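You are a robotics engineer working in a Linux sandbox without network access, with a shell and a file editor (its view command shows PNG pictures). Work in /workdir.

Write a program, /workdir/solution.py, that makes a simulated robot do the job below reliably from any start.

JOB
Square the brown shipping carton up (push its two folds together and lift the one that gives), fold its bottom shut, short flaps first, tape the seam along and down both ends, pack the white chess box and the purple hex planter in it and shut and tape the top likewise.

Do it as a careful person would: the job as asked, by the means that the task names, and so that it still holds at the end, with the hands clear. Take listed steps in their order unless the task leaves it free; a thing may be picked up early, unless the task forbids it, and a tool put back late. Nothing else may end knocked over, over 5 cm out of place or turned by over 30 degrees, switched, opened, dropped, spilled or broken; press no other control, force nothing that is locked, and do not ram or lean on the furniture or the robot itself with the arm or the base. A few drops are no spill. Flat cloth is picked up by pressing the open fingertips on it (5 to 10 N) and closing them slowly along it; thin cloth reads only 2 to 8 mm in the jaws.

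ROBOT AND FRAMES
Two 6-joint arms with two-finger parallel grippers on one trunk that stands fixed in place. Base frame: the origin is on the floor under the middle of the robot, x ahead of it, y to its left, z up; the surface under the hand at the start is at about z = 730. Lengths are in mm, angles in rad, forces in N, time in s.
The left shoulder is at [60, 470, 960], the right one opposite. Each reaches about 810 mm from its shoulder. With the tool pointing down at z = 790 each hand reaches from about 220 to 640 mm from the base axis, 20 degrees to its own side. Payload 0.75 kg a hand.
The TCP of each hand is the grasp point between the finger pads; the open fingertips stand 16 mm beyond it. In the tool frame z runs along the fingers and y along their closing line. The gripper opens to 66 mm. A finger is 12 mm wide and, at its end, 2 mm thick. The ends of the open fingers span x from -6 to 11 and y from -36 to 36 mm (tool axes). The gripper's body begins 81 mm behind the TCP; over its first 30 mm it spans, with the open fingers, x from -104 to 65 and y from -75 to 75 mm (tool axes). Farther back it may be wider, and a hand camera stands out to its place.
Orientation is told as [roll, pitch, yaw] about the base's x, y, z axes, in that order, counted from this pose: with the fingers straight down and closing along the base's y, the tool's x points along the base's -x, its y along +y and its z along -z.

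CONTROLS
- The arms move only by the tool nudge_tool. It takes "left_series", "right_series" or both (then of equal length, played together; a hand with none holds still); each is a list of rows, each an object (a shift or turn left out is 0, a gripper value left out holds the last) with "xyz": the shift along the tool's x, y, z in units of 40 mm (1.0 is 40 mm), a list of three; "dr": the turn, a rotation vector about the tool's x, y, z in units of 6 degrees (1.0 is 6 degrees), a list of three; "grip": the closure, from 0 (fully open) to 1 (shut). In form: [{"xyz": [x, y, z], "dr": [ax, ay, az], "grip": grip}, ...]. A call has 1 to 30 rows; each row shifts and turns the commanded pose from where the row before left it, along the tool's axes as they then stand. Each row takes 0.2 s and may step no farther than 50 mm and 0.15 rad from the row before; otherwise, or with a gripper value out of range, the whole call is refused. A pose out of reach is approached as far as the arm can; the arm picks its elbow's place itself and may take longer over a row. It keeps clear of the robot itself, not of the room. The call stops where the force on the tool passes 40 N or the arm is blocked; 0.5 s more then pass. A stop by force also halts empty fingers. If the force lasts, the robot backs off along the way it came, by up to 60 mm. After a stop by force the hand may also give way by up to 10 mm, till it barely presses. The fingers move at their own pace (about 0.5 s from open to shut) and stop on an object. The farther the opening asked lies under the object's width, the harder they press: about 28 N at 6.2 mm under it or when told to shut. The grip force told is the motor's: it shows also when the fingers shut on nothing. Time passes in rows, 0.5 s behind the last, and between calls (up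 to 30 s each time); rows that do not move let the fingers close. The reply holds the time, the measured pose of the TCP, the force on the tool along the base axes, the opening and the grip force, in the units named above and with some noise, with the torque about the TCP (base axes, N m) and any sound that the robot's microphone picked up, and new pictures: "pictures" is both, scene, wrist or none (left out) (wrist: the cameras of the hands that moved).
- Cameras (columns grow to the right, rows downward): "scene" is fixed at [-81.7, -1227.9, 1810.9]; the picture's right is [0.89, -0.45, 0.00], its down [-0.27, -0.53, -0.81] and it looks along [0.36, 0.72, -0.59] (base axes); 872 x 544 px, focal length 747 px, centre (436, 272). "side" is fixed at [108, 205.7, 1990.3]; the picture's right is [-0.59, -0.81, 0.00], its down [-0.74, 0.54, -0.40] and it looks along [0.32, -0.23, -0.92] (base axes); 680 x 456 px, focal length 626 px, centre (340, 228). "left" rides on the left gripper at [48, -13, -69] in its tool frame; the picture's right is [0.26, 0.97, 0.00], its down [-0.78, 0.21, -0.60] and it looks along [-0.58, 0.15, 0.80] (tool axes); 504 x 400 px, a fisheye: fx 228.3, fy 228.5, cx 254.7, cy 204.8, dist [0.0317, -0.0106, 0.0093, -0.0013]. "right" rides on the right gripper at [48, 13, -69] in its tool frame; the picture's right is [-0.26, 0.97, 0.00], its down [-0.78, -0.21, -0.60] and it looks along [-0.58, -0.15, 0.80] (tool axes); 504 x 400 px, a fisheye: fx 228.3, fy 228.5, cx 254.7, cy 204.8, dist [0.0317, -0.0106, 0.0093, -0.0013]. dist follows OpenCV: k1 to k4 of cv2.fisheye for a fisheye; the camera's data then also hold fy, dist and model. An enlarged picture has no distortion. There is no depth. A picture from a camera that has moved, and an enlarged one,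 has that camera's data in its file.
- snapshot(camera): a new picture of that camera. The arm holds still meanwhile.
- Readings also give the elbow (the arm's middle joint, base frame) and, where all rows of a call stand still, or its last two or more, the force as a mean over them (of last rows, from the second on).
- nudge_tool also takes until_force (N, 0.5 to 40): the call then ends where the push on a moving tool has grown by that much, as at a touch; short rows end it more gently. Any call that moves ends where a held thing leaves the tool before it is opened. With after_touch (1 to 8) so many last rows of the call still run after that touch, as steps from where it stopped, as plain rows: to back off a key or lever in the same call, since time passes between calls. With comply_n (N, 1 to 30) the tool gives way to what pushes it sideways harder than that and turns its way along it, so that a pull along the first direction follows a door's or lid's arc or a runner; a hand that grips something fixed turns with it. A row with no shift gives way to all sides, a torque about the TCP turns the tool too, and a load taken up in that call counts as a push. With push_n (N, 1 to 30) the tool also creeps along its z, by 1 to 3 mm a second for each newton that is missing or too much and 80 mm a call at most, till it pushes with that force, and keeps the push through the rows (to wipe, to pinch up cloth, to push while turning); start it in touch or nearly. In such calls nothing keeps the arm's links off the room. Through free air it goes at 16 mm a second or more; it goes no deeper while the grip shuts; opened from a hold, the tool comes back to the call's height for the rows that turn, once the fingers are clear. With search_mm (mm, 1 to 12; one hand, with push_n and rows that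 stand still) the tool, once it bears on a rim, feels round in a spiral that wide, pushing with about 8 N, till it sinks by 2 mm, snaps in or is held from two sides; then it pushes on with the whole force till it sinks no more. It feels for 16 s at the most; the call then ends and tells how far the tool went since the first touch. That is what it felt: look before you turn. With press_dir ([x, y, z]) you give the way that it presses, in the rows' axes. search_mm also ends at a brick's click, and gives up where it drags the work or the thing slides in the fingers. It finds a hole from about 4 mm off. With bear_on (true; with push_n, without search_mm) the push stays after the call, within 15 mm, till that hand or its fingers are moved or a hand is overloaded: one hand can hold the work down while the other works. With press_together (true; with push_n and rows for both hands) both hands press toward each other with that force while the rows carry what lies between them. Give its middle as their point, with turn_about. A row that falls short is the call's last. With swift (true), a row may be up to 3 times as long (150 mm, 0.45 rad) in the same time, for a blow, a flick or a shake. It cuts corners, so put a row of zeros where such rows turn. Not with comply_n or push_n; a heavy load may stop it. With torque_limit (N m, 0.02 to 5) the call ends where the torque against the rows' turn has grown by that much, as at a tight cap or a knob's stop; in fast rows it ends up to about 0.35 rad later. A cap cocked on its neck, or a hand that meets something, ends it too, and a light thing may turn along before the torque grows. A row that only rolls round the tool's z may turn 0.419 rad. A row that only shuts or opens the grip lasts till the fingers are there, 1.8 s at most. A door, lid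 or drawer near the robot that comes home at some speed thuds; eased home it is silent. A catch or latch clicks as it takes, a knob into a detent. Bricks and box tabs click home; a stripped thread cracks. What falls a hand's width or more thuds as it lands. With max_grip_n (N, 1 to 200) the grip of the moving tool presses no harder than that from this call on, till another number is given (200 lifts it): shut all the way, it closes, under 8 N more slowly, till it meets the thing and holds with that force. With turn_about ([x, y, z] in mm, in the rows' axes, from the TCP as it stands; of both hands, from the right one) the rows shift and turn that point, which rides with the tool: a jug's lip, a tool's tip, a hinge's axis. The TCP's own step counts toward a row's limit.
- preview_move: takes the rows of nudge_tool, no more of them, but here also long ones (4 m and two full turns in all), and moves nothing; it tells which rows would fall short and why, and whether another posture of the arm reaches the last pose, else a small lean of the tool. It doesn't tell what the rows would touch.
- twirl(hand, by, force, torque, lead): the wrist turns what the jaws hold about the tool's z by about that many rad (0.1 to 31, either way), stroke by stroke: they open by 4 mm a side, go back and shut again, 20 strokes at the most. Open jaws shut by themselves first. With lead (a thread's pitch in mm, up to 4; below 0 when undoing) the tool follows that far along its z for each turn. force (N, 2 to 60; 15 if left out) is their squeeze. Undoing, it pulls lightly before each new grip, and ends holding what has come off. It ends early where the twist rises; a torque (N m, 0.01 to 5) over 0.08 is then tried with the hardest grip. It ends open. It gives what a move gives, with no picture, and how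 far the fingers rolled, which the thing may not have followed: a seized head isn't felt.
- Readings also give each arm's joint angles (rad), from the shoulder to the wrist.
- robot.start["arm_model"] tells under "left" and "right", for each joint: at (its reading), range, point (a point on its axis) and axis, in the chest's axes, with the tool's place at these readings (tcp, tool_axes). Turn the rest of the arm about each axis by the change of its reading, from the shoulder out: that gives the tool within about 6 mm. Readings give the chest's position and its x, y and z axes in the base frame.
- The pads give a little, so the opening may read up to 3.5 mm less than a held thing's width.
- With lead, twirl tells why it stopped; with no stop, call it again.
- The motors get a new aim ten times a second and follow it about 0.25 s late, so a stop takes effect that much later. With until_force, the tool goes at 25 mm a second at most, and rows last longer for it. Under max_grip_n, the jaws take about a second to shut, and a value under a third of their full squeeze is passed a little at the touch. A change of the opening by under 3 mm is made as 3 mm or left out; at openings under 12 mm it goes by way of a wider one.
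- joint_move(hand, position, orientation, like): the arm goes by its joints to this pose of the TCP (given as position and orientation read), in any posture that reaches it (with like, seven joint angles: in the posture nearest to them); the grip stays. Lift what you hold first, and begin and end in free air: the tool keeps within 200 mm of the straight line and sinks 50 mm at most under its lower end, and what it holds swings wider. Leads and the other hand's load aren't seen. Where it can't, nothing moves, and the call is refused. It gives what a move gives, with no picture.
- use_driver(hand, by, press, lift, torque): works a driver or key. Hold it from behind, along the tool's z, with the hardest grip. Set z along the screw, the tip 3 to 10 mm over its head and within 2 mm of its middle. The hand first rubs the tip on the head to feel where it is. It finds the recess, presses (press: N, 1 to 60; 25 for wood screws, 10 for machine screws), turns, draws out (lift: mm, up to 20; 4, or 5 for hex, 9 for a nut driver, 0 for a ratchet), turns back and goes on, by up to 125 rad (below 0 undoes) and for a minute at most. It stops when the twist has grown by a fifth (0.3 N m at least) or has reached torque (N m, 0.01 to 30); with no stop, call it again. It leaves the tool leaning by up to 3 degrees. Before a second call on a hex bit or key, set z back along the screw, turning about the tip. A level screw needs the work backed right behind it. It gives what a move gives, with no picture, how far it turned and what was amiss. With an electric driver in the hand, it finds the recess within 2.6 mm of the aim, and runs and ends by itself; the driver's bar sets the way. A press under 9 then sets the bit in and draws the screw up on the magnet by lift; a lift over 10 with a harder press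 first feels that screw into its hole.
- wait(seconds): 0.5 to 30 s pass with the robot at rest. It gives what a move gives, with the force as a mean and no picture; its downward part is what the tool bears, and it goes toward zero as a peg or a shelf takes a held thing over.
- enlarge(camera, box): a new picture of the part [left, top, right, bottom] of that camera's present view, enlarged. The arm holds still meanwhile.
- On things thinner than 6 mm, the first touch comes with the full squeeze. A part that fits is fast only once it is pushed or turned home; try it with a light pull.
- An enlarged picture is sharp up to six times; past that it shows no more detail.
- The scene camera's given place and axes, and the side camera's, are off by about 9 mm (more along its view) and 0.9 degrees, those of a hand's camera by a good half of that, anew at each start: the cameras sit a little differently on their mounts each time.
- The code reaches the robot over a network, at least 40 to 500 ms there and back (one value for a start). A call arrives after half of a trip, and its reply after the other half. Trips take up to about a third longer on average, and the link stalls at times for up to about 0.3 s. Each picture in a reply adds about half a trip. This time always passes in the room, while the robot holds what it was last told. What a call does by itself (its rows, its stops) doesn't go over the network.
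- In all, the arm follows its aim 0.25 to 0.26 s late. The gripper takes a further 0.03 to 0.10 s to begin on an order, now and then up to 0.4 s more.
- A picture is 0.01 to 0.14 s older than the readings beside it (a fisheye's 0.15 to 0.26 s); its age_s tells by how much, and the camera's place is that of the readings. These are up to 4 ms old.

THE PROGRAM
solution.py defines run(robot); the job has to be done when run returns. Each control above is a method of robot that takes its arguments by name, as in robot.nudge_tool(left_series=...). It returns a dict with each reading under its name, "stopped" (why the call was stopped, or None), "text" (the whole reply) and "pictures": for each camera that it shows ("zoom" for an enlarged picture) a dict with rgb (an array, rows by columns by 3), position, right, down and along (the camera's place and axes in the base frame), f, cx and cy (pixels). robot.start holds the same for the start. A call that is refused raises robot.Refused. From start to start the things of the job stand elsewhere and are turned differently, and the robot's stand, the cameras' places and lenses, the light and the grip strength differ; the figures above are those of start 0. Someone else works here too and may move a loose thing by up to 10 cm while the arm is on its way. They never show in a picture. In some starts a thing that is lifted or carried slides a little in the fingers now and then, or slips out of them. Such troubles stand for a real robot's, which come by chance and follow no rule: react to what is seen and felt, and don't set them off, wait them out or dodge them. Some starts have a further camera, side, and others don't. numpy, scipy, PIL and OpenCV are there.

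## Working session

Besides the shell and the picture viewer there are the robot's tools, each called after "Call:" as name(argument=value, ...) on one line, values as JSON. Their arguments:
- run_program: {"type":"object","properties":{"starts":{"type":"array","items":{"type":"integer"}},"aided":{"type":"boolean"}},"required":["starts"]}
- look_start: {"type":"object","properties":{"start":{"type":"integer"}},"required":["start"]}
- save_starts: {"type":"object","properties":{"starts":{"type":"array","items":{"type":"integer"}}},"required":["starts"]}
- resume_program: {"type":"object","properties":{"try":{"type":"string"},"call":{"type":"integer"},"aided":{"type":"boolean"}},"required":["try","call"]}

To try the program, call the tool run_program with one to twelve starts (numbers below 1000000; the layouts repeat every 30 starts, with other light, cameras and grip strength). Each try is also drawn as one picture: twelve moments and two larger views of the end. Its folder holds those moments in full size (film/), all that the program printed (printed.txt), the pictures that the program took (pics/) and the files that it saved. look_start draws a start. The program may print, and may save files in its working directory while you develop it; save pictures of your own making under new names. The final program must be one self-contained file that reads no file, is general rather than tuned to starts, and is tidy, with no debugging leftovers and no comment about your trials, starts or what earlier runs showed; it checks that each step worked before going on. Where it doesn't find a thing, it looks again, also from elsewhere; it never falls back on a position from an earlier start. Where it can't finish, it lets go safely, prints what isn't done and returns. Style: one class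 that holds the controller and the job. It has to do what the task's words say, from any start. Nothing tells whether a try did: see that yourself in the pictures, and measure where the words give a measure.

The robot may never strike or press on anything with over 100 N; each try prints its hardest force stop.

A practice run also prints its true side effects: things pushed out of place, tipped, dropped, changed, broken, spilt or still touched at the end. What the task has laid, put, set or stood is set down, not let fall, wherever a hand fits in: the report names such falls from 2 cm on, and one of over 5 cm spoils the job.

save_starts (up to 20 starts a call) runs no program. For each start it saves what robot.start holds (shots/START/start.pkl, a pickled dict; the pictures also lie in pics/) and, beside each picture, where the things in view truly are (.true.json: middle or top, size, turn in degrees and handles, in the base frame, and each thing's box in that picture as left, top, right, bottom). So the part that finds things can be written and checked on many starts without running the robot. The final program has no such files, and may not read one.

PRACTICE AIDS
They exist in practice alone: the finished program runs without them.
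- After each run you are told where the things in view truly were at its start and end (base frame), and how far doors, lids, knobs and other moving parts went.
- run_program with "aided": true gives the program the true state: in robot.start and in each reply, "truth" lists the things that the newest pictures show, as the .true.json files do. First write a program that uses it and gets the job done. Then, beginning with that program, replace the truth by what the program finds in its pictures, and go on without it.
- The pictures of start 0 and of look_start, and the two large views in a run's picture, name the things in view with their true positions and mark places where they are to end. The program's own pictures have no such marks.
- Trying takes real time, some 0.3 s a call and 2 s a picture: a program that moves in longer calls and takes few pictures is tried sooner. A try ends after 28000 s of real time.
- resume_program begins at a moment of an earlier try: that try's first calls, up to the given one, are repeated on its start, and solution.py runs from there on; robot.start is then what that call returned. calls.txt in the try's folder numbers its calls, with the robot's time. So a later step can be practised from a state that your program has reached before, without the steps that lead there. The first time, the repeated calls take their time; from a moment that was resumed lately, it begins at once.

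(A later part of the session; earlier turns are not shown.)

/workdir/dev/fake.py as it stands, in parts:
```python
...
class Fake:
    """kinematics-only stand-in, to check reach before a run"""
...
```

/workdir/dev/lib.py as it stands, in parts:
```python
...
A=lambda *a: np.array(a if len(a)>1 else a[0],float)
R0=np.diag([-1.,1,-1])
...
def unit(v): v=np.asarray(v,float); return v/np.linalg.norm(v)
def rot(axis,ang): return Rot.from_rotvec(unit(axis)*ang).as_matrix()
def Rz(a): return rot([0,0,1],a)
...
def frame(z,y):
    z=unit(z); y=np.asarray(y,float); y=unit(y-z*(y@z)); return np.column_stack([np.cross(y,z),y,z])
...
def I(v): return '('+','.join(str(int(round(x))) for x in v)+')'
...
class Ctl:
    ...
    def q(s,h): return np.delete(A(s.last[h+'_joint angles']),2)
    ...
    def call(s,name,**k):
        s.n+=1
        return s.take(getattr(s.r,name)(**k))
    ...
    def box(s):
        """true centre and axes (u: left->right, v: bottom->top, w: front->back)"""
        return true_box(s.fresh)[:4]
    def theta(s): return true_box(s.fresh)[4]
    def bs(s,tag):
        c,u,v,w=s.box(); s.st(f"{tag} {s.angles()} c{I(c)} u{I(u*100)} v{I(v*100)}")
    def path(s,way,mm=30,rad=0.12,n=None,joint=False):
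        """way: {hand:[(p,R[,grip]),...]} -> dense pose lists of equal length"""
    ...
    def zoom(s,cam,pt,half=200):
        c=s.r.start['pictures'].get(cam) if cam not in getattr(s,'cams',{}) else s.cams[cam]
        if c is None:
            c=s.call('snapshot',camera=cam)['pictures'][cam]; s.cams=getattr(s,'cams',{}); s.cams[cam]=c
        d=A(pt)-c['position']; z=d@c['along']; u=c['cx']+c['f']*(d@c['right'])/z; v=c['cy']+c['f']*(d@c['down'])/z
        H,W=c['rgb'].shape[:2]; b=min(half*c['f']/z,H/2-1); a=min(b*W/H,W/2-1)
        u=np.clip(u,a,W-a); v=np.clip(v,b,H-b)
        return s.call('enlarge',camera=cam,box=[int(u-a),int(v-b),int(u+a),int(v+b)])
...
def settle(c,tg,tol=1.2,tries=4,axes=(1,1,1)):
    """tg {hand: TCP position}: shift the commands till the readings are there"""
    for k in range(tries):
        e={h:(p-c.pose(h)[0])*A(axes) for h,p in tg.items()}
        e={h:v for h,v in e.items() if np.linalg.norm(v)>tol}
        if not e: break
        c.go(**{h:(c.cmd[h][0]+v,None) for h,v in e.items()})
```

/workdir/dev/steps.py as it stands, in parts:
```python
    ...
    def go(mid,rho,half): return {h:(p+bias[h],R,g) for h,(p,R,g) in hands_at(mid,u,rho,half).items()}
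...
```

View /workdir/view/a.png

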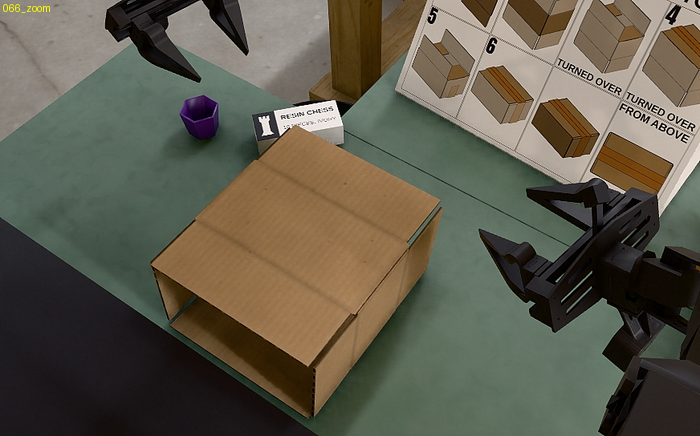

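```bash
cd /workdir
cat >> dev/steps.py <<'E'
def stand(c,end,yaw,sg=1):
    """pinch the upper wall through the near opening and stand the tube on its far flaps"""
    cc,u,v,w=c.box(); u=unit(u*A(1,1,0)); v=np.cross(Z,u); th=c.theta()*D
    g=72*Z+70*np.cos(th)*u-54*v; R=frame(v,sg*Z); p=cc+g
    c.go(right=(c.cmd['right'][0]*A(1,1,0)+Z*1000,None),left=(A(350,250,1050),R0))
    c.go(right=(p-v*95+Z*110,frame(v-Z*.3,sg*Z),.4),joint=True)
    c.go(right=(p-v*95+Z*6,frame(v-Z*.2,sg*Z))); c.go(right=(p-v*60,R),mm=15); settle(c,{'right':p-v*60},tol=2); c.bs('before')
    c.go(right=(c.cmd['right'][0]+v*60,None),mm=15); c.go(right=(None,None,1),pictures='wrist'); c.bs('pinched')
    ext=[a*120.5*v+b*74*Z for a in (-1,1) for b in (-1,1)]; way=[]; k=16
    for i in range(k+1):
        f=i/k; M=Rz(yaw*D*f)@rot(-u,90*D*f); q=cc+(end-cc)*f
        q[2]=730+30-min((M@e)[2] for e in ext); way.append((q+M@g,M@R))
    for j in range(0,k+1,6): c.go(right=way[j:j+6],mm=20,rad=.12); c.bs('rolled')
    c.go(right=(way[-1][0]-Z*33,None),mm=8); c.bs('down')
    c.go(right=(None,None,.6)); c.go(right=(c.cmd['right'][0]+Z*105,None)); c.bs('clear')
E
cd /tmp; python3 - <<'E'
import sys; sys.path.insert(0,'/workdir/dev')
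from steps import *; from fake import Fake
u=unit(A(-.11,-.99,0)); v=np.cross(Z,u)
for sg in (1,-1):
  for yaw in (0,60,-120):
    c=Ctl(Fake({'left':((438,216,858),frame(u*np.sin(.7)-Z*np.cos(.7),-u*np.cos(.7)-Z*np.sin(.7))),'right':((375,-186,943),frame(-u*np.sin(.45)-Z*np.cos(.45),-v))}))
    c.box=lambda:(A(406,-55,803),u,v,Z); c.theta=lambda:85; L=[]; c.bs=lambda t:L.append((t,I(c.cmd['right'][0]),c.q('right')))
    try: stand(c,A(380,-110,0),yaw,sg)
    except RuntimeError as e: print(e)
    print(sg,yaw,L[:1],L[-2:])
E
```

```text
right cannot reach (405,-90,987) z(70,-8,-71) q=[ 1.09  0.35  1.53 -0.84  1.09  3.12] from [ 1.14  0.36  1.58 -0.97  1.1  -3.03]
1 0 [('before', '(292,-48,875)', array([ 1.5 ,  0.84,  1.65, -1.54,  1.59, -2.22]))] [('pinched', '(352,-55,875)', array([ 1.36,  0.85,  1.64, -1.65,  1.51, -2.22])), ('rolled', '(384,-77,971)', array([ 1.23,  0.42,  1.66, -1.22,  1.15, -2.77]))]
right cannot reach (400,-83,984) z(73,26,-63) q=[ 1.04  0.2   1.83 -1.01  0.62  2.97] from [ 1.1   0.22  1.88 -1.26  0.69 -3.  ]
1 60 [('before', '(292,-48,875)', array([ 1.5 ,  0.84,  1.65, -1.54,  1.59, -2.22]))] [('pinched', '(352,-55,875)', array([ 1.36,  0.85,  1.64, -1.65,  1.51, -2.22])), ('rolled', '(386,-81,971)', array([ 1.16,  0.26,  1.91, -1.44,  0.8 , -2.76]))]
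1 -120 [('before', '(292,-48,875)', array([ 1.5 ,  0.84,  1.65, -1.54,  1.59, -2.22]))] [('down', '(332,-164,902)', array([ 0.84,  0.28,  1.75,  0.  ,  1.12, -1.66])), ('clear', '(332,-164,1006)', array([ 0.84,  0.18,  1.52,  0.  ,  1.44, -1.66]))]
-1 0 [('before', '(292,-48,875)', array([ 1.5 ,  0.84,  1.65, -1.54,  1.59,  0.92]))] [('down', '(451,-124,902)', array([ 0.72,  0.65,  1.13,  0.  ,  1.36, -0.74])), ('clear', '(451,-124,1006)', array([ 0.72,  0.63,  0.81,  0.  ,  1.7 , -0.74]))]
right cannot reach (428,-56,1006) z(0,0,-100) q=None from [ 0.85  0.82  0.56  0.    1.77 -1.66]
-1 60 [('before', '(292,-48,875)', array([ 1.5 ,  0.84,  1.65, -1.54,  1.59,  0.92]))] [('rolled', '(428,-56,934)', array([ 0.85,  0.78,  0.78,  0.  ,  1.58, -1.66])), ('down', '(428,-56,902)', array([ 0.85,  0.79,  0.87,  0.  ,  1.48, -1.66]))]
-1 -120 [('before', '(292,-48,875)', array([ 1.5 ,  0.84,  1.65, -1.54,  1.59,  0.92]))] [('down', '(332,-164,902)', array([0.84, 0.28, 1.75, 0.  , 1.12, 1.48])), ('clear', '(332,-164,1006)', array([0.84, 0.18, 1.52, 0.  , 1.44, 1.48]))]
```

```bash
cd /workdir; cat >> dev/steps.py <<'E'
def work(c):
    """middle of the rim, e along the seam toward the near left, n across toward the far left"""
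    cc,u,v,w=c.box(); e=unit(u*A(1,1,0)); e*=np.sign(e@A(-.77,.64,0)); n=np.cross(e,Z)
    return A(cc[0],cc[1],cc[2]+50.5),e,n
def low(p,R,g=1,w=0):
    """TCP pose that puts the lowest edge of the fingertips at p"""
    x=min((-6,11),key=lambda a:(R@A(a,0,0))[2]) if abs(R[2,0])>.05 else 2.5
    return (p-R@A(x,0,16),R,g)
def short_flaps(c):
    o,e,n=work(c); T=18*D
    def P(s,h):
        out={}
        for hd,sg in (('left',1),('right',-1)):
            d=-sg*e; z=d*np.sin(T)-Z*np.cos(T); R=frame(z,np.cross(z,d))
            out[hd]=low(o-d*(105-s)+Z*(h-4),R)
        return out
    c.go(**P(-45,110),joint=True); c.go(**P(-35,48)); c.bs('start')
    for s,h in ((0,46),(28,40),(42,18),(45,-2)):
        c.go(**P(s,h),mm=10); c.bs(f's{s} h{h}')
    c.go(**P(45,60),mm=10); c.bs('free')
    for s,h in ((40,-4),(32,-22),(26,-30)):
        c.go(**P(s,h),mm=10); c.bs(f's{s} h{h}')
    c.zoom('side',o,200)
    c.go(**P(30,85),mm=15); c.bs('free'); c.call('wait',seconds=3); c.bs('wait')
E
cat > solution.py <<'E'
import sys; sys.path.insert(0,'/workdir/dev')
from steps import *
def run(robot):
    c=Ctl(robot); c.call('snapshot',camera='side'); stand(c,A(375,-70,0),-124,-1); c.zoom('scene',A(400,-70,850),250); short_flaps(c)
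E
cd /tmp; python3 - <<'E'
import sys; sys.path.insert(0,'/workdir/dev')
from steps import *; from fake import Fake
u=unit(A(-.11,-.99,0)); v=np.cross(Z,u)
c=Ctl(Fake({'left':((438,216,858),frame(u*np.sin(.7)-Z*np.cos(.7),-u*np.cos(.7)-Z*np.sin(.7))),'right':((375,-186,943),frame(-u*np.sin(.45)-Z*np.cos(.45),-v))}))
c.box=lambda:(A(406,-55,803),u,v,Z); c.theta=lambda:85; c.bs=lambda t:print(t,I(c.cmd['left'][0]),c.q('left'),I(c.cmd['right'][0]),c.q('right')); c.zoom=lambda *a:0
stand(c,A(375,-70,0),-124,-1)
c.box=lambda:(A(375,-70,850),A(-.77,.64,0),-Z,Z); short_flaps(c)
E
```

```text
before (350,250,1050) [ 0.65  0.01  1.59 -0.    1.54  0.65] (292,-48,875) [ 1.5   0.84  1.65 -1.54  1.59  0.92]
pinched (350,250,1050) [ 0.65  0.01  1.59 -0.    1.54  0.65] (352,-55,875) [ 1.36  0.85  1.64 -1.65  1.51  0.92]
rolled (350,250,1050) [ 0.65  0.01  1.59 -0.    1.54  0.65] (382,-54,971) [ 1.22  0.93  0.72 -1.01  1.91  0.29]Traceback (most recent call last):
  File "<stdin>", line 6, in <module>
  File "/workdir/dev/steps.py", line 77, in stand
    for j in range(0,k+1,6): c.go(right=way[j:j+6],mm=20,rad=.12); c.bs('rolled')
                             ~~~~^^^^^^^^^^^^^^^^^^^^^^^^^^^^^^^^
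  File "/workdir/dev/lib.py", line 140, in go
    if margin(q)<0.01 or np.abs(q-q0).max()>1.0: raise RuntimeError(f'{h} cannot reach {I(t[0])} z{I(t[1][:,2]*100)} q={q} from {q0}')
                                                 ^^^^^^^^^^^^^^^^^^^^^^^^^^^^^^^^^^^^^^^^^^^^^^^^^^^^^^^^^^^^^^^^^^^^^^^^^^^^^^^^^^^^^
RuntimeError: right cannot reach (388,-64,981) z(44,-67,-60) q=None from [ 1.18  1.04  0.44 -0.95  2.06  0.23]
```

```bash
cd /workdir; python3 - <<'E'
s=open('dev/steps.py').read()
s=s.replace("f=i/k; M=Rz(yaw*D*f)@rot(-u,90*D*f); q=cc+(end-cc)*f","f=i/k; M=Rz(yaw*D*max(0,f*2-1))@rot(-u,90*D*min(1,f*2)); q=cc+(end-cc)*f")
s=s.replace("""way=[]; k=16
""","""way=[]; k=20
""").replace("for j in range(0,k+1,6): c.go(right=way[j:j+6],mm=20,rad=.12)","for j in range(0,k+1,7): c.go(right=way[j:j+7],mm=25,rad=.14)")
open('dev/steps.py','w').write(s)
E
cat > /tmp/t.py <<'E'
import sys; sys.path.insert(0,'/workdir/dev')
from steps import *; from fake import Fake
u=unit(A(-.11,-.99,0)); v=np.cross(Z,u)
c=Ctl(Fake({'left':((438,216,858),frame(u*np.sin(.7)-Z*np.cos(.7),-u*np.cos(.7)-Z*np.sin(.7))),'right':((375,-186,943),frame(-u*np.sin(.45)-Z*np.cos(.45),-v))}))
c.box=lambda:(A(406,-55,803),u,v,Z); c.theta=lambda:85; c.bs=lambda t:print(t,I(c.cmd['left'][0]),c.q('left'),I(c.cmd['right'][0]),c.q('right')); c.zoom=lambda *a:0
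stand(c,A(375,-70,0),-124,-1)
c.box=lambda:(A(375,-70,850),A(-.77,.64,0),-Z,Z); short_flaps(c)
E
cd /tmp; python3 t.py 2>&1 | tail -14
```

```text
rolled (350,250,1050) [ 0.65  0.01  1.59 -0.    1.54  0.65] (324,-121,934) [0.92 0.32 1.56 0.   1.26 1.63]
down (350,250,1050) [ 0.65  0.01  1.59 -0.    1.54  0.65] (324,-121,902) [0.92 0.36 1.62 0.   1.17 1.63]
clear (350,250,1050) [ 0.65  0.01  1.59 -0.    1.54  0.65] (324,-121,1006) [0.92 0.27 1.39 0.   1.48 1.63]
start (268,19,962) [ 1.2   0.32  1.5  -0.17  1.05 -2.57] (482,-159,962) [0.52 0.72 0.84 0.3  1.69 1.24]
s0 h46 (295,-3,960) [ 1.16  0.43  1.34 -0.16  1.1  -2.62] (455,-137,960) [0.59 0.66 0.94 0.3  1.63 1.28]
s28 h40 (316,-21,954) [ 1.14  0.52  1.21 -0.15  1.13 -2.65] (434,-119,954) [0.64 0.63 1.02 0.3  1.57 1.32]
s42 h18 (327,-30,932) [ 1.13  0.58  1.17 -0.15  1.1  -2.66] (423,-110,932) [0.66 0.63 1.1  0.31 1.49 1.32]
s45 h-2 (329,-32,912) [ 1.12  0.61  1.19 -0.15  1.05 -2.66] (421,-108,912) [0.67 0.64 1.15 0.31 1.43 1.31]
free (329,-32,974) [ 1.12  0.57  1.05 -0.14  1.24 -2.68] (421,-108,974) [0.67 0.61 0.99 0.31 1.61 1.36]
s40 h-4 (326,-29,910) [ 1.13  0.6   1.23 -0.15  1.04 -2.65] (424,-111,910) [0.66 0.64 1.14 0.31 1.43 1.3 ]
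s32 h-22 (319,-24,892) [ 1.13  0.59  1.3  -0.16  0.97 -2.63] (431,-116,892) [0.64 0.67 1.16 0.31 1.4  1.27]
s26 h-30 (315,-20,884) [ 1.14  0.58  1.35 -0.17  0.94 -2.62] (435,-120,884) [0.63 0.68 1.16 0.31 1.38 1.26]
free (318,-23,999) [ 1.14  0.51  1.07 -0.14  1.28 -2.68] (432,-117,999) [0.64 0.63 0.88 0.31 1.71 1.37]
wait (318,-23,999) [ 1.14  0.51  1.07 -0.14  1.28 -2.68] (432,-117,999) [0.64 0.63 0.88 0.31 1.71 1.37]
```

```bash
cd /workdir; echo ------; cat dev/lib.py; echo ------; cat dev/steps.py; echo ------; cat dev/gun.py; echo -----; cat solution.py
```

```text
------
import numpy as np, json, time, pickle, os
from scipy.spatial.transform import Rotation as Rot
np.set_printoptions(precision=2, suppress=True, linewidth=200)
A=lambda *a: np.array(a if len(a)>1 else a[0],float)
R0=np.diag([-1.,1,-1])
D=np.pi/180
def unit(v): v=np.asarray(v,float); return v/np.linalg.norm(v)
def rot(axis,ang): return Rot.from_rotvec(unit(axis)*ang).as_matrix()
def Rz(a): return rot([0,0,1],a)
def Ry(a): return rot([0,1,0],a)
def Rx(a): return rot([1,0,0],a)
def from_rpy(o): return Rot.from_euler('xyz',o).as_matrix()@R0
def to_rpy(R): return Rot.from_matrix(R@R0).as_euler('xyz')
def rv(R): return Rot.from_matrix(R).as_rotvec()
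def frame(z,y):
    z=unit(z); y=np.asarray(y,float); y=unit(y-z*(y@z)); return np.column_stack([np.cross(y,z),y,z])
SH={'left':A(60,470,960),'right':A(60,-470,960)}
LO=A(-3.054,-1.815,0.035,-3.054,-1.832,-3.054); HI=A(3.054,1.2217,3.106,3.054,2.199,3.054)
L1,L2,L3,OFF=305.94,300.,200.,0.1974
def fk(h,q):
    s=1 if h=='right' else -1
    R=Rz(s*q[0]); el=SH[h]+R@Ry(q[1]+OFF)@A(0,0,L1)
    R=R@Ry(q[1]+q[2]); w=el+R@A(0,0,L2)
    R=R@Rz(s*q[3])@Ry(q[4])@Rz(s*q[5])
    return w+R[:,2]*L3,R,el,w
def ik(h,p,R,near=None):
    s=1 if h=='right' else -1
    w=p-R[:,2]*L3-SH[h]; az=np.arctan2(w[1],w[0]); r=np.hypot(w[0],w[1]); d=np.linalg.norm(w)
    c=(d*d-L1*L1-L2*L2)/(2*L1*L2)
    if abs(c)>1: return None
    e=np.arccos(c); a=np.arctan2(r,w[2])-np.arctan2(L2*np.sin(e),L1+L2*np.cos(e))
    q2=a-OFF; q3=e+OFF
    M=(Rz(az)@Ry(q2+q3)).T@R
    b=np.arccos(np.clip(M[2,2],-1,1)); al=np.arctan2(M[1,2],M[0,2]); ga=np.arctan2(M[2,1],-M[2,0])
    wrap=lambda x:(x+np.pi)%(2*np.pi)-np.pi
    sols=[A(s*az,q2,q3,s*al,b,s*ga),A(s*az,q2,q3,s*wrap(al+np.pi),-b,s*wrap(ga+np.pi))]
    if near is None: return sols[0]
    return min(sols,key=lambda q:np.abs(q-near).sum())
def margin(q): return -9 if q is None else min((q-LO).min(),(HI-q).min())
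def short(n): return n.replace('brown shipping carton ','').replace(' flap','')
Z=A(0,0,1); X=A(1,0,0); Y=A(0,1,0)
def I(v): return '('+','.join(str(int(round(x))) for x in v)+')'
def log(*a):
    with open('log.txt','a') as f: print(*a,file=f)
def tip(p,R,g=None): return (p-R[:,2]*16,R,g)
def true_box(t):
    th=2.
    for k in ('left wall','right wall'):
        if k in t: th=t[k]['now']
    if 'back wall' in t: th=180-t['back wall']['now']
    a=th*D; d=A(np.cos(a),0,np.sin(a)); n=A(-np.sin(a),0,np.cos(a))
    W={'front':(A(105,0,0),-Z,50.5),'left':(70*d,n,46.6),'right':(210*X+70*d,-n,46.6),'back':(140*d+105*X,Z,50.5)}
    P=[];Q=[]
    for k,(cc,o,hh) in W.items():
        nm='brown shipping carton' if k=='front' else k+' wall'
        if nm in t: P.append(cc+1.9*o); Q.append(t[nm]['centre'])
        for e,sg in (('bottom',-1),('top',1)):
            f=t.get(k+' '+e)
            if f:
                ph=f['now']*D; pv=cc+1.9*o+sg*hh*Y
                P.append(pv); Q.append(f['pivot']); P.append(pv+35.3*(sg*np.cos(ph)*Y-np.sin(ph)*o)); Q.append(f['centre'])
    if len(P)<3: return A(0,0,0),X,Y,Z,th
    P=A(P);Q=A(Q); R=Rot.align_vectors(Q-Q.mean(0),P-P.mean(0))[0].as_matrix()
    return Q.mean(0)+R@(105*X+70*d-P.mean(0)),R[:,0],R[:,1],R[:,2],th
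def geo(c):
    cc,u,v,w=c.box(); th=c.theta(); C=cc+105*u-70*(np.cos(th*D)*u+np.sin(th*D)*w); C[2]=730
    v=unit(v*A(1,1,0)); return C,np.cross(v,Z),v,th
class Ctl:
    def __init__(s,robot):
        s.r=robot; s.last=dict(robot.start); s.truth={}; s.take(robot.start); s.n=0
        s.cmd={h:s.pose(h) for h in SH}; s.t0=time.time()
    def take(s,r):
        for k,v in r.items():
            if k!='pictures': s.last[k]=v
        for t in r.get('truth',[]) or []: s.truth[short(t['name'])]=t
        if r.get('truth'): s.fresh={short(t['name']):t for t in r['truth']}
        s.pics=r.get('pictures',{}) or {}
        return r
    def pose(s,h): return A(s.last[h+'_position']),from_rpy(s.last[h+'_orientation'])
    def q(s,h): return np.delete(A(s.last[h+'_joint angles']),2)
    def force(s,h): return A(s.last[h+'_force'])
    def call(s,name,**k):
        s.n+=1
        return s.take(getattr(s.r,name)(**k))
    def st(s,tag='',hands=('left','right')):
        out=f"[{s.n} t={s.last['clock']:.1f}] {tag}"
        for h in hands:
            p,R=s.pose(h); pc,Rc=s.cmd[h]
            out+=f" |{h[0]} p{I(p)} e{I(p-pc)} F{I(s.force(h))}"
            a=np.linalg.norm(rv(R@Rc.T))/D
            if a>3: out+=f' a{a:.0f}'
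        log(out, (s.last.get('stopped') or '')[:90])
    def angles(s):
        g=lambda k:f"{s.truth[k]['now']:.0f}" if k in s.fresh else '?'
        return f'w{s.theta():.0f}'+' B['+' '.join(g(k+' bottom') for k in ('left','right','front','back'))+'] T['+' '.join(g(k+' top') for k in ('left','right','front','back'))+']'
    def box(s):
        """true centre and axes (u: left->right, v: bottom->top, w: front->back)"""
        return true_box(s.fresh)[:4]
    def theta(s): return true_box(s.fresh)[4]
    def bs(s,tag):
        c,u,v,w=s.box(); s.st(f"{tag} {s.angles()} c{I(c)} u{I(u*100)} v{I(v*100)}")
    def path(s,way,mm=30,rad=0.12,n=None,joint=False):
        """way: {hand:[(p,R[,grip]),...]} -> dense pose lists of equal length"""
        out={h:[] for h in way}; cur={h:s.cmd[h] for h in way}
        for i in range(max(len(w) for w in way.values())):
            tg={h:(w[i] if i<len(w) and w[i] is not None else cur[h]) for h,w in way.items()}
            tg={h:((cur[h][0] if t[0] is None else A(t[0])),(cur[h][1] if t[1] is None else t[1]))+tuple(t[2:]) for h,t in tg.items()}
            if joint:
                Q={h:(ik(h,*cur[h]),ik(h,*t[:2])) for h,t in tg.items()}
                for h,(a,b) in Q.items():
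                    if margin(b)<0.01: raise RuntimeError(f'{h} cannot reach {I(tg[h][0])} z{I(tg[h][1][:,2]*100)} q={b}')
                k=1
                while True:
                    PP={h:[fk(h,a+(b-a)*j/k)[:2] for j in range(k+1)] for h,(a,b) in Q.items()}
                    if all(np.linalg.norm(x[0]-y[0])<=mm and np.linalg.norm(rv(x[1].T@y[1]))<=rad for L in PP.values() for x,y in zip(L,L[1:])) and all(np.abs(b-a).max()/k<.25 for a,b in Q.values()): break
                    k+=1
                for h,t in tg.items(): out[h]+=[x+tuple(t[2:]) for x in PP[h][1:]]; cur[h]=t[:2]
                continue
            k=n or max(1,*[int(np.ceil(max(np.linalg.norm(t[0]-cur[h][0])/mm,np.linalg.norm(rv(cur[h][1].T@t[1]))/rad)-1e-6)) for h,t in tg.items()])
            for h,t in tg.items():
                p0,Ra=cur[h][:2]; w=rv(Ra.T@t[1])
                for j in range(1,k+1):
                    out[h].append((p0+(t[0]-p0)*j/k,Ra@Rot.from_rotvec(w*j/k).as_matrix())+tuple(t[2:]))
                cur[h]=t[:2]
        return out
    def rows(s,start,poses):
        p,R=start; rows=[]
        for t in poses:
            row={'xyz':(R.T@(t[0]-p)/40).tolist(),'dr':(rv(R.T@t[1])/(6*D)).tolist()}
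            if len(t)>2 and t[2] is not None: row['grip']=float(t[2])
            rows.append(row); p,R=t[:2]
        return rows
    def go(s,left=None,right=None,mm=30,rad=0.12,n=None,joint=False,**kw):
        way={h:(w if isinstance(w,list) else [w]) for h,w in (('left',left),('right',right)) if w is not None}
        P=s.path(way,mm,rad,n,joint); N=len(next(iter(P.values())))
        for h in P:
            q=s.q(h)
            for t in P[h]:
                q0,q=q,ik(h,t[0],t[1])
                if margin(q)<0.01 or np.abs(q-q0).max()>1.0: raise RuntimeError(f'{h} cannot reach {I(t[0])} z{I(t[1][:,2]*100)} q={q} from {q0}')
        for i in range(0,N,30):
            a={h+'_series':s.rows(s.cmd[h],P[h][i:i+30]) for h in P}
            k=dict(kw)
            if i+30<N: k.pop('pictures',None)
            r=s.call('nudge_tool',**a,**k)
            for h in P: s.cmd[h]=P[h][i:i+30][-1][:2]
            if 'out of reach' in r['text'] or 'fell short' in r['text']:
                log('SHORT',[l for l in r['text'].split('\n') if 'reach' in l or 'short' in l]); r['stopped']=r['stopped'] or 'short'
            if r['stopped']:
                for h in P: s.cmd[h]=s.pose(h)
                break
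        return r
    def zoom(s,cam,pt,half=200):
        c=s.r.start['pictures'].get(cam) if cam not in getattr(s,'cams',{}) else s.cams[cam]
        if c is None:
            c=s.call('snapshot',camera=cam)['pictures'][cam]; s.cams=getattr(s,'cams',{}); s.cams[cam]=c
        d=A(pt)-c['position']; z=d@c['along']; u=c['cx']+c['f']*(d@c['right'])/z; v=c['cy']+c['f']*(d@c['down'])/z
        H,W=c['rgb'].shape[:2]; b=min(half*c['f']/z,H/2-1); a=min(b*W/H,W/2-1)
        u=np.clip(u,a,W-a); v=np.clip(v,b,H-b)
        return s.call('enlarge',camera=cam,box=[int(u-a),int(v-b),int(u+a),int(v+b)])
def lowz(p,R,w=0):
    """height of the fingertips' lowest corner"""
    return min((p+R@A(x,y,16))[2] for x in (-6,11) for y in (-w/2-2,w/2+2))
def touch(c,hands,z0=730):
    """lower the hands till each rests lightly on the surface; gives the read height of its lowest corner there"""
    out={}; lag={}
    for h in hands: lag[h]=(c.pose(h)[0]-c.cmd[h][0])[2]
    for k in range(12):
        todo=[h for h in hands if h not in out]
        if not todo: break
        before={h:c.pose(h)[0][2] for h in todo}
        c.go(**{h:(c.cmd[h][0]-Z*4,None) for h in todo})
        for h in todo:
            if before[h]-c.pose(h)[0][2]<1.8 and (c.pose(h)[0]-c.cmd[h][0])[2]>2:
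                out[h]=lowz(*c.pose(h),c.last[h+'_width'])-z0
    return out
def settle(c,tg,tol=1.2,tries=4,axes=(1,1,1)):
    """tg {hand: TCP position}: shift the commands till the readings are there"""
    for k in range(tries):
        e={h:(p-c.pose(h)[0])*A(axes) for h,p in tg.items()}
        e={h:v for h,v in e.items() if np.linalg.norm(v)>tol}
        if not e: break
        c.go(**{h:(c.cmd[h][0]+v,None) for h,v in e.items()})
------
from lib import *
def square(c,top=140):
    for tr,hr,lagmax in ((.45,2,20),(.4,3,24),(.45,1,26),(.5,1,22)):
        C,u,v,a0=geo(c); B=C+u*140; Aa=C-u*210
        RL=frame(u*np.sin(.7)-Z*np.cos(.7),-u*np.cos(.7)-Z*np.sin(.7)); RR=frame(-u*np.sin(tr)-Z*np.cos(tr),-v)
        c.go(left=tip(Aa-u*14+Z*40,RL,1),right=tip(B+u*18+Z*40,RR,1))
        c.go(left=tip(Aa-u*14+Z*15,RL,1),right=tip(B+u*18+Z*15,RR,1),mm=15)
        t=touch(c,('left','right'))
        z0=c.pose('right')[0][2]; P=lambda:c.pose('right')[0]; lag=lambda:(P()-c.cmd['right'][0])@u
        c.go(right=(c.cmd['right'][0]+Z*(8+hr),None))
        o=f"tr{tr}:"
        for k in range(14):
            if lag()>lagmax-3: break
            d=min(9,lagmax-lag())
            c.go(right=(c.cmd['right'][0]-u*d+Z*np.clip((z0+hr-P()[2])*.7,-3,3),None),mm=10); o+=f" {P()[2]-z0:.0f}/{lag():.0f}"
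        p0=P().copy(); o+=' | lift'
        for k in range(8):
            c.go(right=(c.cmd['right'][0]-u*np.clip(lagmax-lag(),0,4)+Z*10,None),mm=5); o+=f" ({(p0-P())@u:.0f},{P()[2]-z0:.0f})/{lag():.0f} w{c.theta():.0f}"
            if lag()<8 or c.theta()>15: break
        log(o)
        if c.theta()>5: break
        c.go(left=(c.cmd['left'][0]+Z*20,None),right=[(P()+u*5+Z*5,None),(p0+u*25+Z*30,None)],mm=10)
    arc=lambda a,r=0:(p0+u*((140-r)*np.cos(a*D)-140)+Z*((140-r)*np.sin(a*D)-5),RR)
    for a,r in ((40,6),(60,8),(75,11),(86,15)):
        c.go(right=[arc(a-8,r),arc(a,r)],mm=8); c.bs(f'arc {a}')
    c.go(left=[(c.cmd['left'][0]+Z*12,None),(c.cmd['left'][0]-u*60+Z*50,None),(c.cmd['left'][0]-u*180+Z*120,None)],mm=20); c.bs('left off')
    for a in np.arange(100,top+1,10):
        c.go(right=arc(a,12),mm=8); c.bs(f'arc {a}')
    c.zoom('side',C+Z*30,200)
    c.go(right=[arc(a,4) for a in np.arange(top-10,94,-10)],mm=10); c.bs('back')
    c.go(right=(c.cmd['right'][0]+u*40+Z*70,None),mm=10); c.bs('off1')
    c.call('wait',seconds=3); c.bs('wait')
def hands_at(mid,u,rho,half,grip=0):
    """both hands on the end walls; u points from the left hand to the right"""
    f=np.cross(Z,u); x=-f*np.cos(rho*D)+Z*np.sin(rho*D); out={}
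    for h,s in (('left',1),('right',-1)):
        z=s*u; y=np.cross(z,x); tau=25*D*np.sin(rho*D)
        R=frame(z*np.cos(tau)-x*np.sin(tau),y)
        lead=max((R@A(a,0,16))@z for a in (-6,11))
        out[h]=(mid-z*(half+lead),R,grip)
    return out
def turn(c,cen,u,off,rho0,rho1,ext,end,squeeze=15):
    """cen: middle of the walls; off: grip point from it; ext: corner points from it; end: where the middle goes"""
    mid=cen+off; H=hands_at(mid,u,rho0,109+30)
    c.go(**{h:(c.cmd[h][0]*A(1,1,0)+Z*1000,None) for h in H})
    c.go(**{h:(p+Z*140-R[:,2]*30,R,g) for h,(p,R,g) in H.items()},joint=True)
    c.go(**H); H=hands_at(mid,u,rho0,109+10); c.go(**H,mm=10); settle(c,{h:t[0] for h,t in H.items()},tol=2); c.bs('at')
    bias={h:c.cmd[h][0]-H[h][0] for h in H}
    def go(mid,rho,half): return {h:(p+bias[h],R,g) for h,(p,R,g) in hands_at(mid,u,rho,half).items()}
    c.go(**go(mid,rho0,109-squeeze),mm=6); c.bs('squeezed')
    k=int(abs(rho1-rho0)/7.5); way=[]; ax=np.cross(-np.cross(Z,u),Z)
    for i in range(k+1):
        rho=rho0+(rho1-rho0)*i/k; M=rot(ax,(rho-rho0)*D); p=cen+(end-cen)*i/k
        p[2]=730+28-min((M@e)[2] for e in ext); way.append(go(p+M@off,rho,109-squeeze))
    c.go(**way[0],mm=8); c.bs('up')
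    for j in range(1,k+1,4):
        c.go(**{h:[w[h] for w in way[j:j+4]] for h in H},mm=12,rad=.07); c.bs('rolled')
    p[2]-=32
    c.go(**go(p+M@off,rho1,109-squeeze),mm=6); c.bs('down')
    c.go(**go(p+M@off,rho1,109+25),mm=6); c.bs('open')
    c.go(**{h:(t[0]+Z*130,t[1]) for h,t in go(p+M@off,rho1,109+70).items()}); c.bs('clear')
def flip1(c):
    cc,u,v,w=c.box(); u=unit(u*A(1,1,0)); v=np.cross(Z,u)
    turn(c,cc,u,Z*20,0,90,[a*120.5*v+b*74*Z for a in (-1,1) for b in (-1,1)],A(400,-70,0))
def stand(c,end,yaw,sg=1):
    """pinch the upper wall through the near opening and stand the tube on its far flaps"""
    cc,u,v,w=c.box(); u=unit(u*A(1,1,0)); v=np.cross(Z,u); th=c.theta()*D
    g=72*Z+70*np.cos(th)*u-54*v; R=frame(v,sg*Z); p=cc+g
    c.go(right=(c.cmd['right'][0]*A(1,1,0)+Z*1000,None),left=(A(350,250,1050),R0))
    c.go(right=(p-v*95+Z*110,frame(v-Z*.3,sg*Z),.4),joint=True)
    c.go(right=(p-v*95+Z*6,frame(v-Z*.2,sg*Z))); c.go(right=(p-v*60,R),mm=15); settle(c,{'right':p-v*60},tol=2); c.bs('before')
    c.go(right=(c.cmd['right'][0]+v*60,None),mm=15); c.go(right=(None,None,1),pictures='wrist'); c.bs('pinched')
    ext=[a*120.5*v+b*74*Z for a in (-1,1) for b in (-1,1)]; way=[]; k=20
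    for i in range(k+1):
        f=i/k; M=Rz(yaw*D*max(0,f*2-1))@rot(-u,90*D*min(1,f*2)); q=cc+(end-cc)*f
        q[2]=730+30-min((M@e)[2] for e in ext); way.append((q+M@g,M@R))
    for j in range(0,k+1,7): c.go(right=way[j:j+7],mm=25,rad=.14); c.bs('rolled')
    c.go(right=(way[-1][0]-Z*33,None),mm=8); c.bs('down')
    c.go(right=(None,None,.6)); c.go(right=(c.cmd['right'][0]+Z*105,None)); c.bs('clear')
def work(c):
    """middle of the rim, e along the seam toward the near left, n across toward the far left"""
    cc,u,v,w=c.box(); e=unit(u*A(1,1,0)); e*=np.sign(e@A(-.77,.64,0)); n=np.cross(e,Z)
    return A(cc[0],cc[1],cc[2]+50.5),e,n
def low(p,R,g=1,w=0):
    """TCP pose that puts the lowest edge of the fingertips at p"""
    x=min((-6,11),key=lambda a:(R@A(a,0,0))[2]) if abs(R[2,0])>.05 else 2.5
    return (p-R@A(x,0,16),R,g)
def short_flaps(c):
    o,e,n=work(c); T=18*D
    def P(s,h):
        out={}
        for hd,sg in (('left',1),('right',-1)):
            d=-sg*e; z=d*np.sin(T)-Z*np.cos(T); R=frame(z,np.cross(z,d))
            out[hd]=low(o-d*(105-s)+Z*(h-4),R)
        return out
    c.go(**P(-45,110),joint=True); c.go(**P(-35,48)); c.bs('start')
    for s,h in ((0,46),(28,40),(42,18),(45,-2)):
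        c.go(**P(s,h),mm=10); c.bs(f's{s} h{h}')
    c.go(**P(45,60),mm=10); c.bs('free')
    for s,h in ((40,-4),(32,-22),(26,-30)):
        c.go(**P(s,h),mm=10); c.bs(f's{s} h{h}')
    c.zoom('side',o,200)
    c.go(**P(30,85),mm=15); c.bs('free'); c.call('wait',seconds=3); c.bs('wait')
------
from lib import *
from scipy.optimize import least_squares
GRIP=A(-78,-28,24); ROLLER=A(106,-58,27)
def gunR(n,t,phi):
    gx=np.cos(phi*D)*n+np.sin(phi*D)*t; gy=np.sin(phi*D)*n-np.cos(phi*D)*t
    return np.column_stack([gx,gy,np.cross(gx,gy)])
def gunpose(c,p,n,t,phi):
    r,M=c.hold; R=gunR(n,t,phi)@M.T; return (p-R@r,R)
def roller(c):
    p,R=c.pose('right'); return p+R@c.hold[0]
def gun_true(c):
    g=c.truth['blue tape gun']; G0=c.pose('right')[1]@c.hold[1]; d=A(g['handles'][0])-A(g['centre'])
    def f(w):
        G=Rot.from_rotvec(w).as_matrix()@G0
        return np.r_[G@A(-93.3,-18.4,0)-d,(np.arccos(G[2,2])/D-g['tilt'])*1.5,w*3]
    G=Rot.from_rotvec(least_squares(f,np.zeros(3)).x).as_matrix()@G0
    return A(g['centre'])+G@(A(35,9.6,-29)+ROLLER),G
def regrip(c):
    r,G=gun_true(c); p,R=c.pose('right'); c.hold=(R.T@(r-p),R.T@G)
def grep(c,tag):
    r,G=gun_true(c); p,R=c.pose('right'); e=rv((R@c.hold[1]).T@G)/D
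    c.st(f"{tag} rol{I(r)} dr{I(r-roller(c))} rot{I(e)}{'' if 'blue tape gun' in c.fresh else '?'} lean{np.arcsin(G[2,2])/D:.0f} w{c.last['right_width']:.1f}",['right'])
def pick_gun(c,pre=25):
    c.go(right=[(c.cmd['right'][0]*A(1,1,0)+Z*1020,None),(A(450,-540,1000),R0)],pictures='wrist')
    g=c.truth['blue tape gun']; G=Rz(g['yaw']*D); hub=A(g['centre'])+G@A(29.7,9.6,0); hub[2]=730
    p=hub+G@GRIP; R=G@Ry(-pre*D)@R0; c.hold=(R.T@G@(ROLLER-GRIP),R.T@G); up=p-R[:,2]*60
    c.go(right=[(up+Z*80,R,.15),(up,R)])
    settle(c,{'right':up},axes=(1,1,0))
    c.go(right=(c.cmd['right'][0]+R[:,2]*61,None),mm=15)
    c.go(right=(None,None,1),pictures='wrist'); grep(c,'grip')
    return p,R
-----
import sys; sys.path.insert(0,'/workdir/dev')
from steps import *
def run(robot):
    c=Ctl(robot); c.call('snapshot',camera='side'); stand(c,A(375,-70,0),-124,-1); c.zoom('scene',A(400,-70,850),250); short_flaps(c)
```

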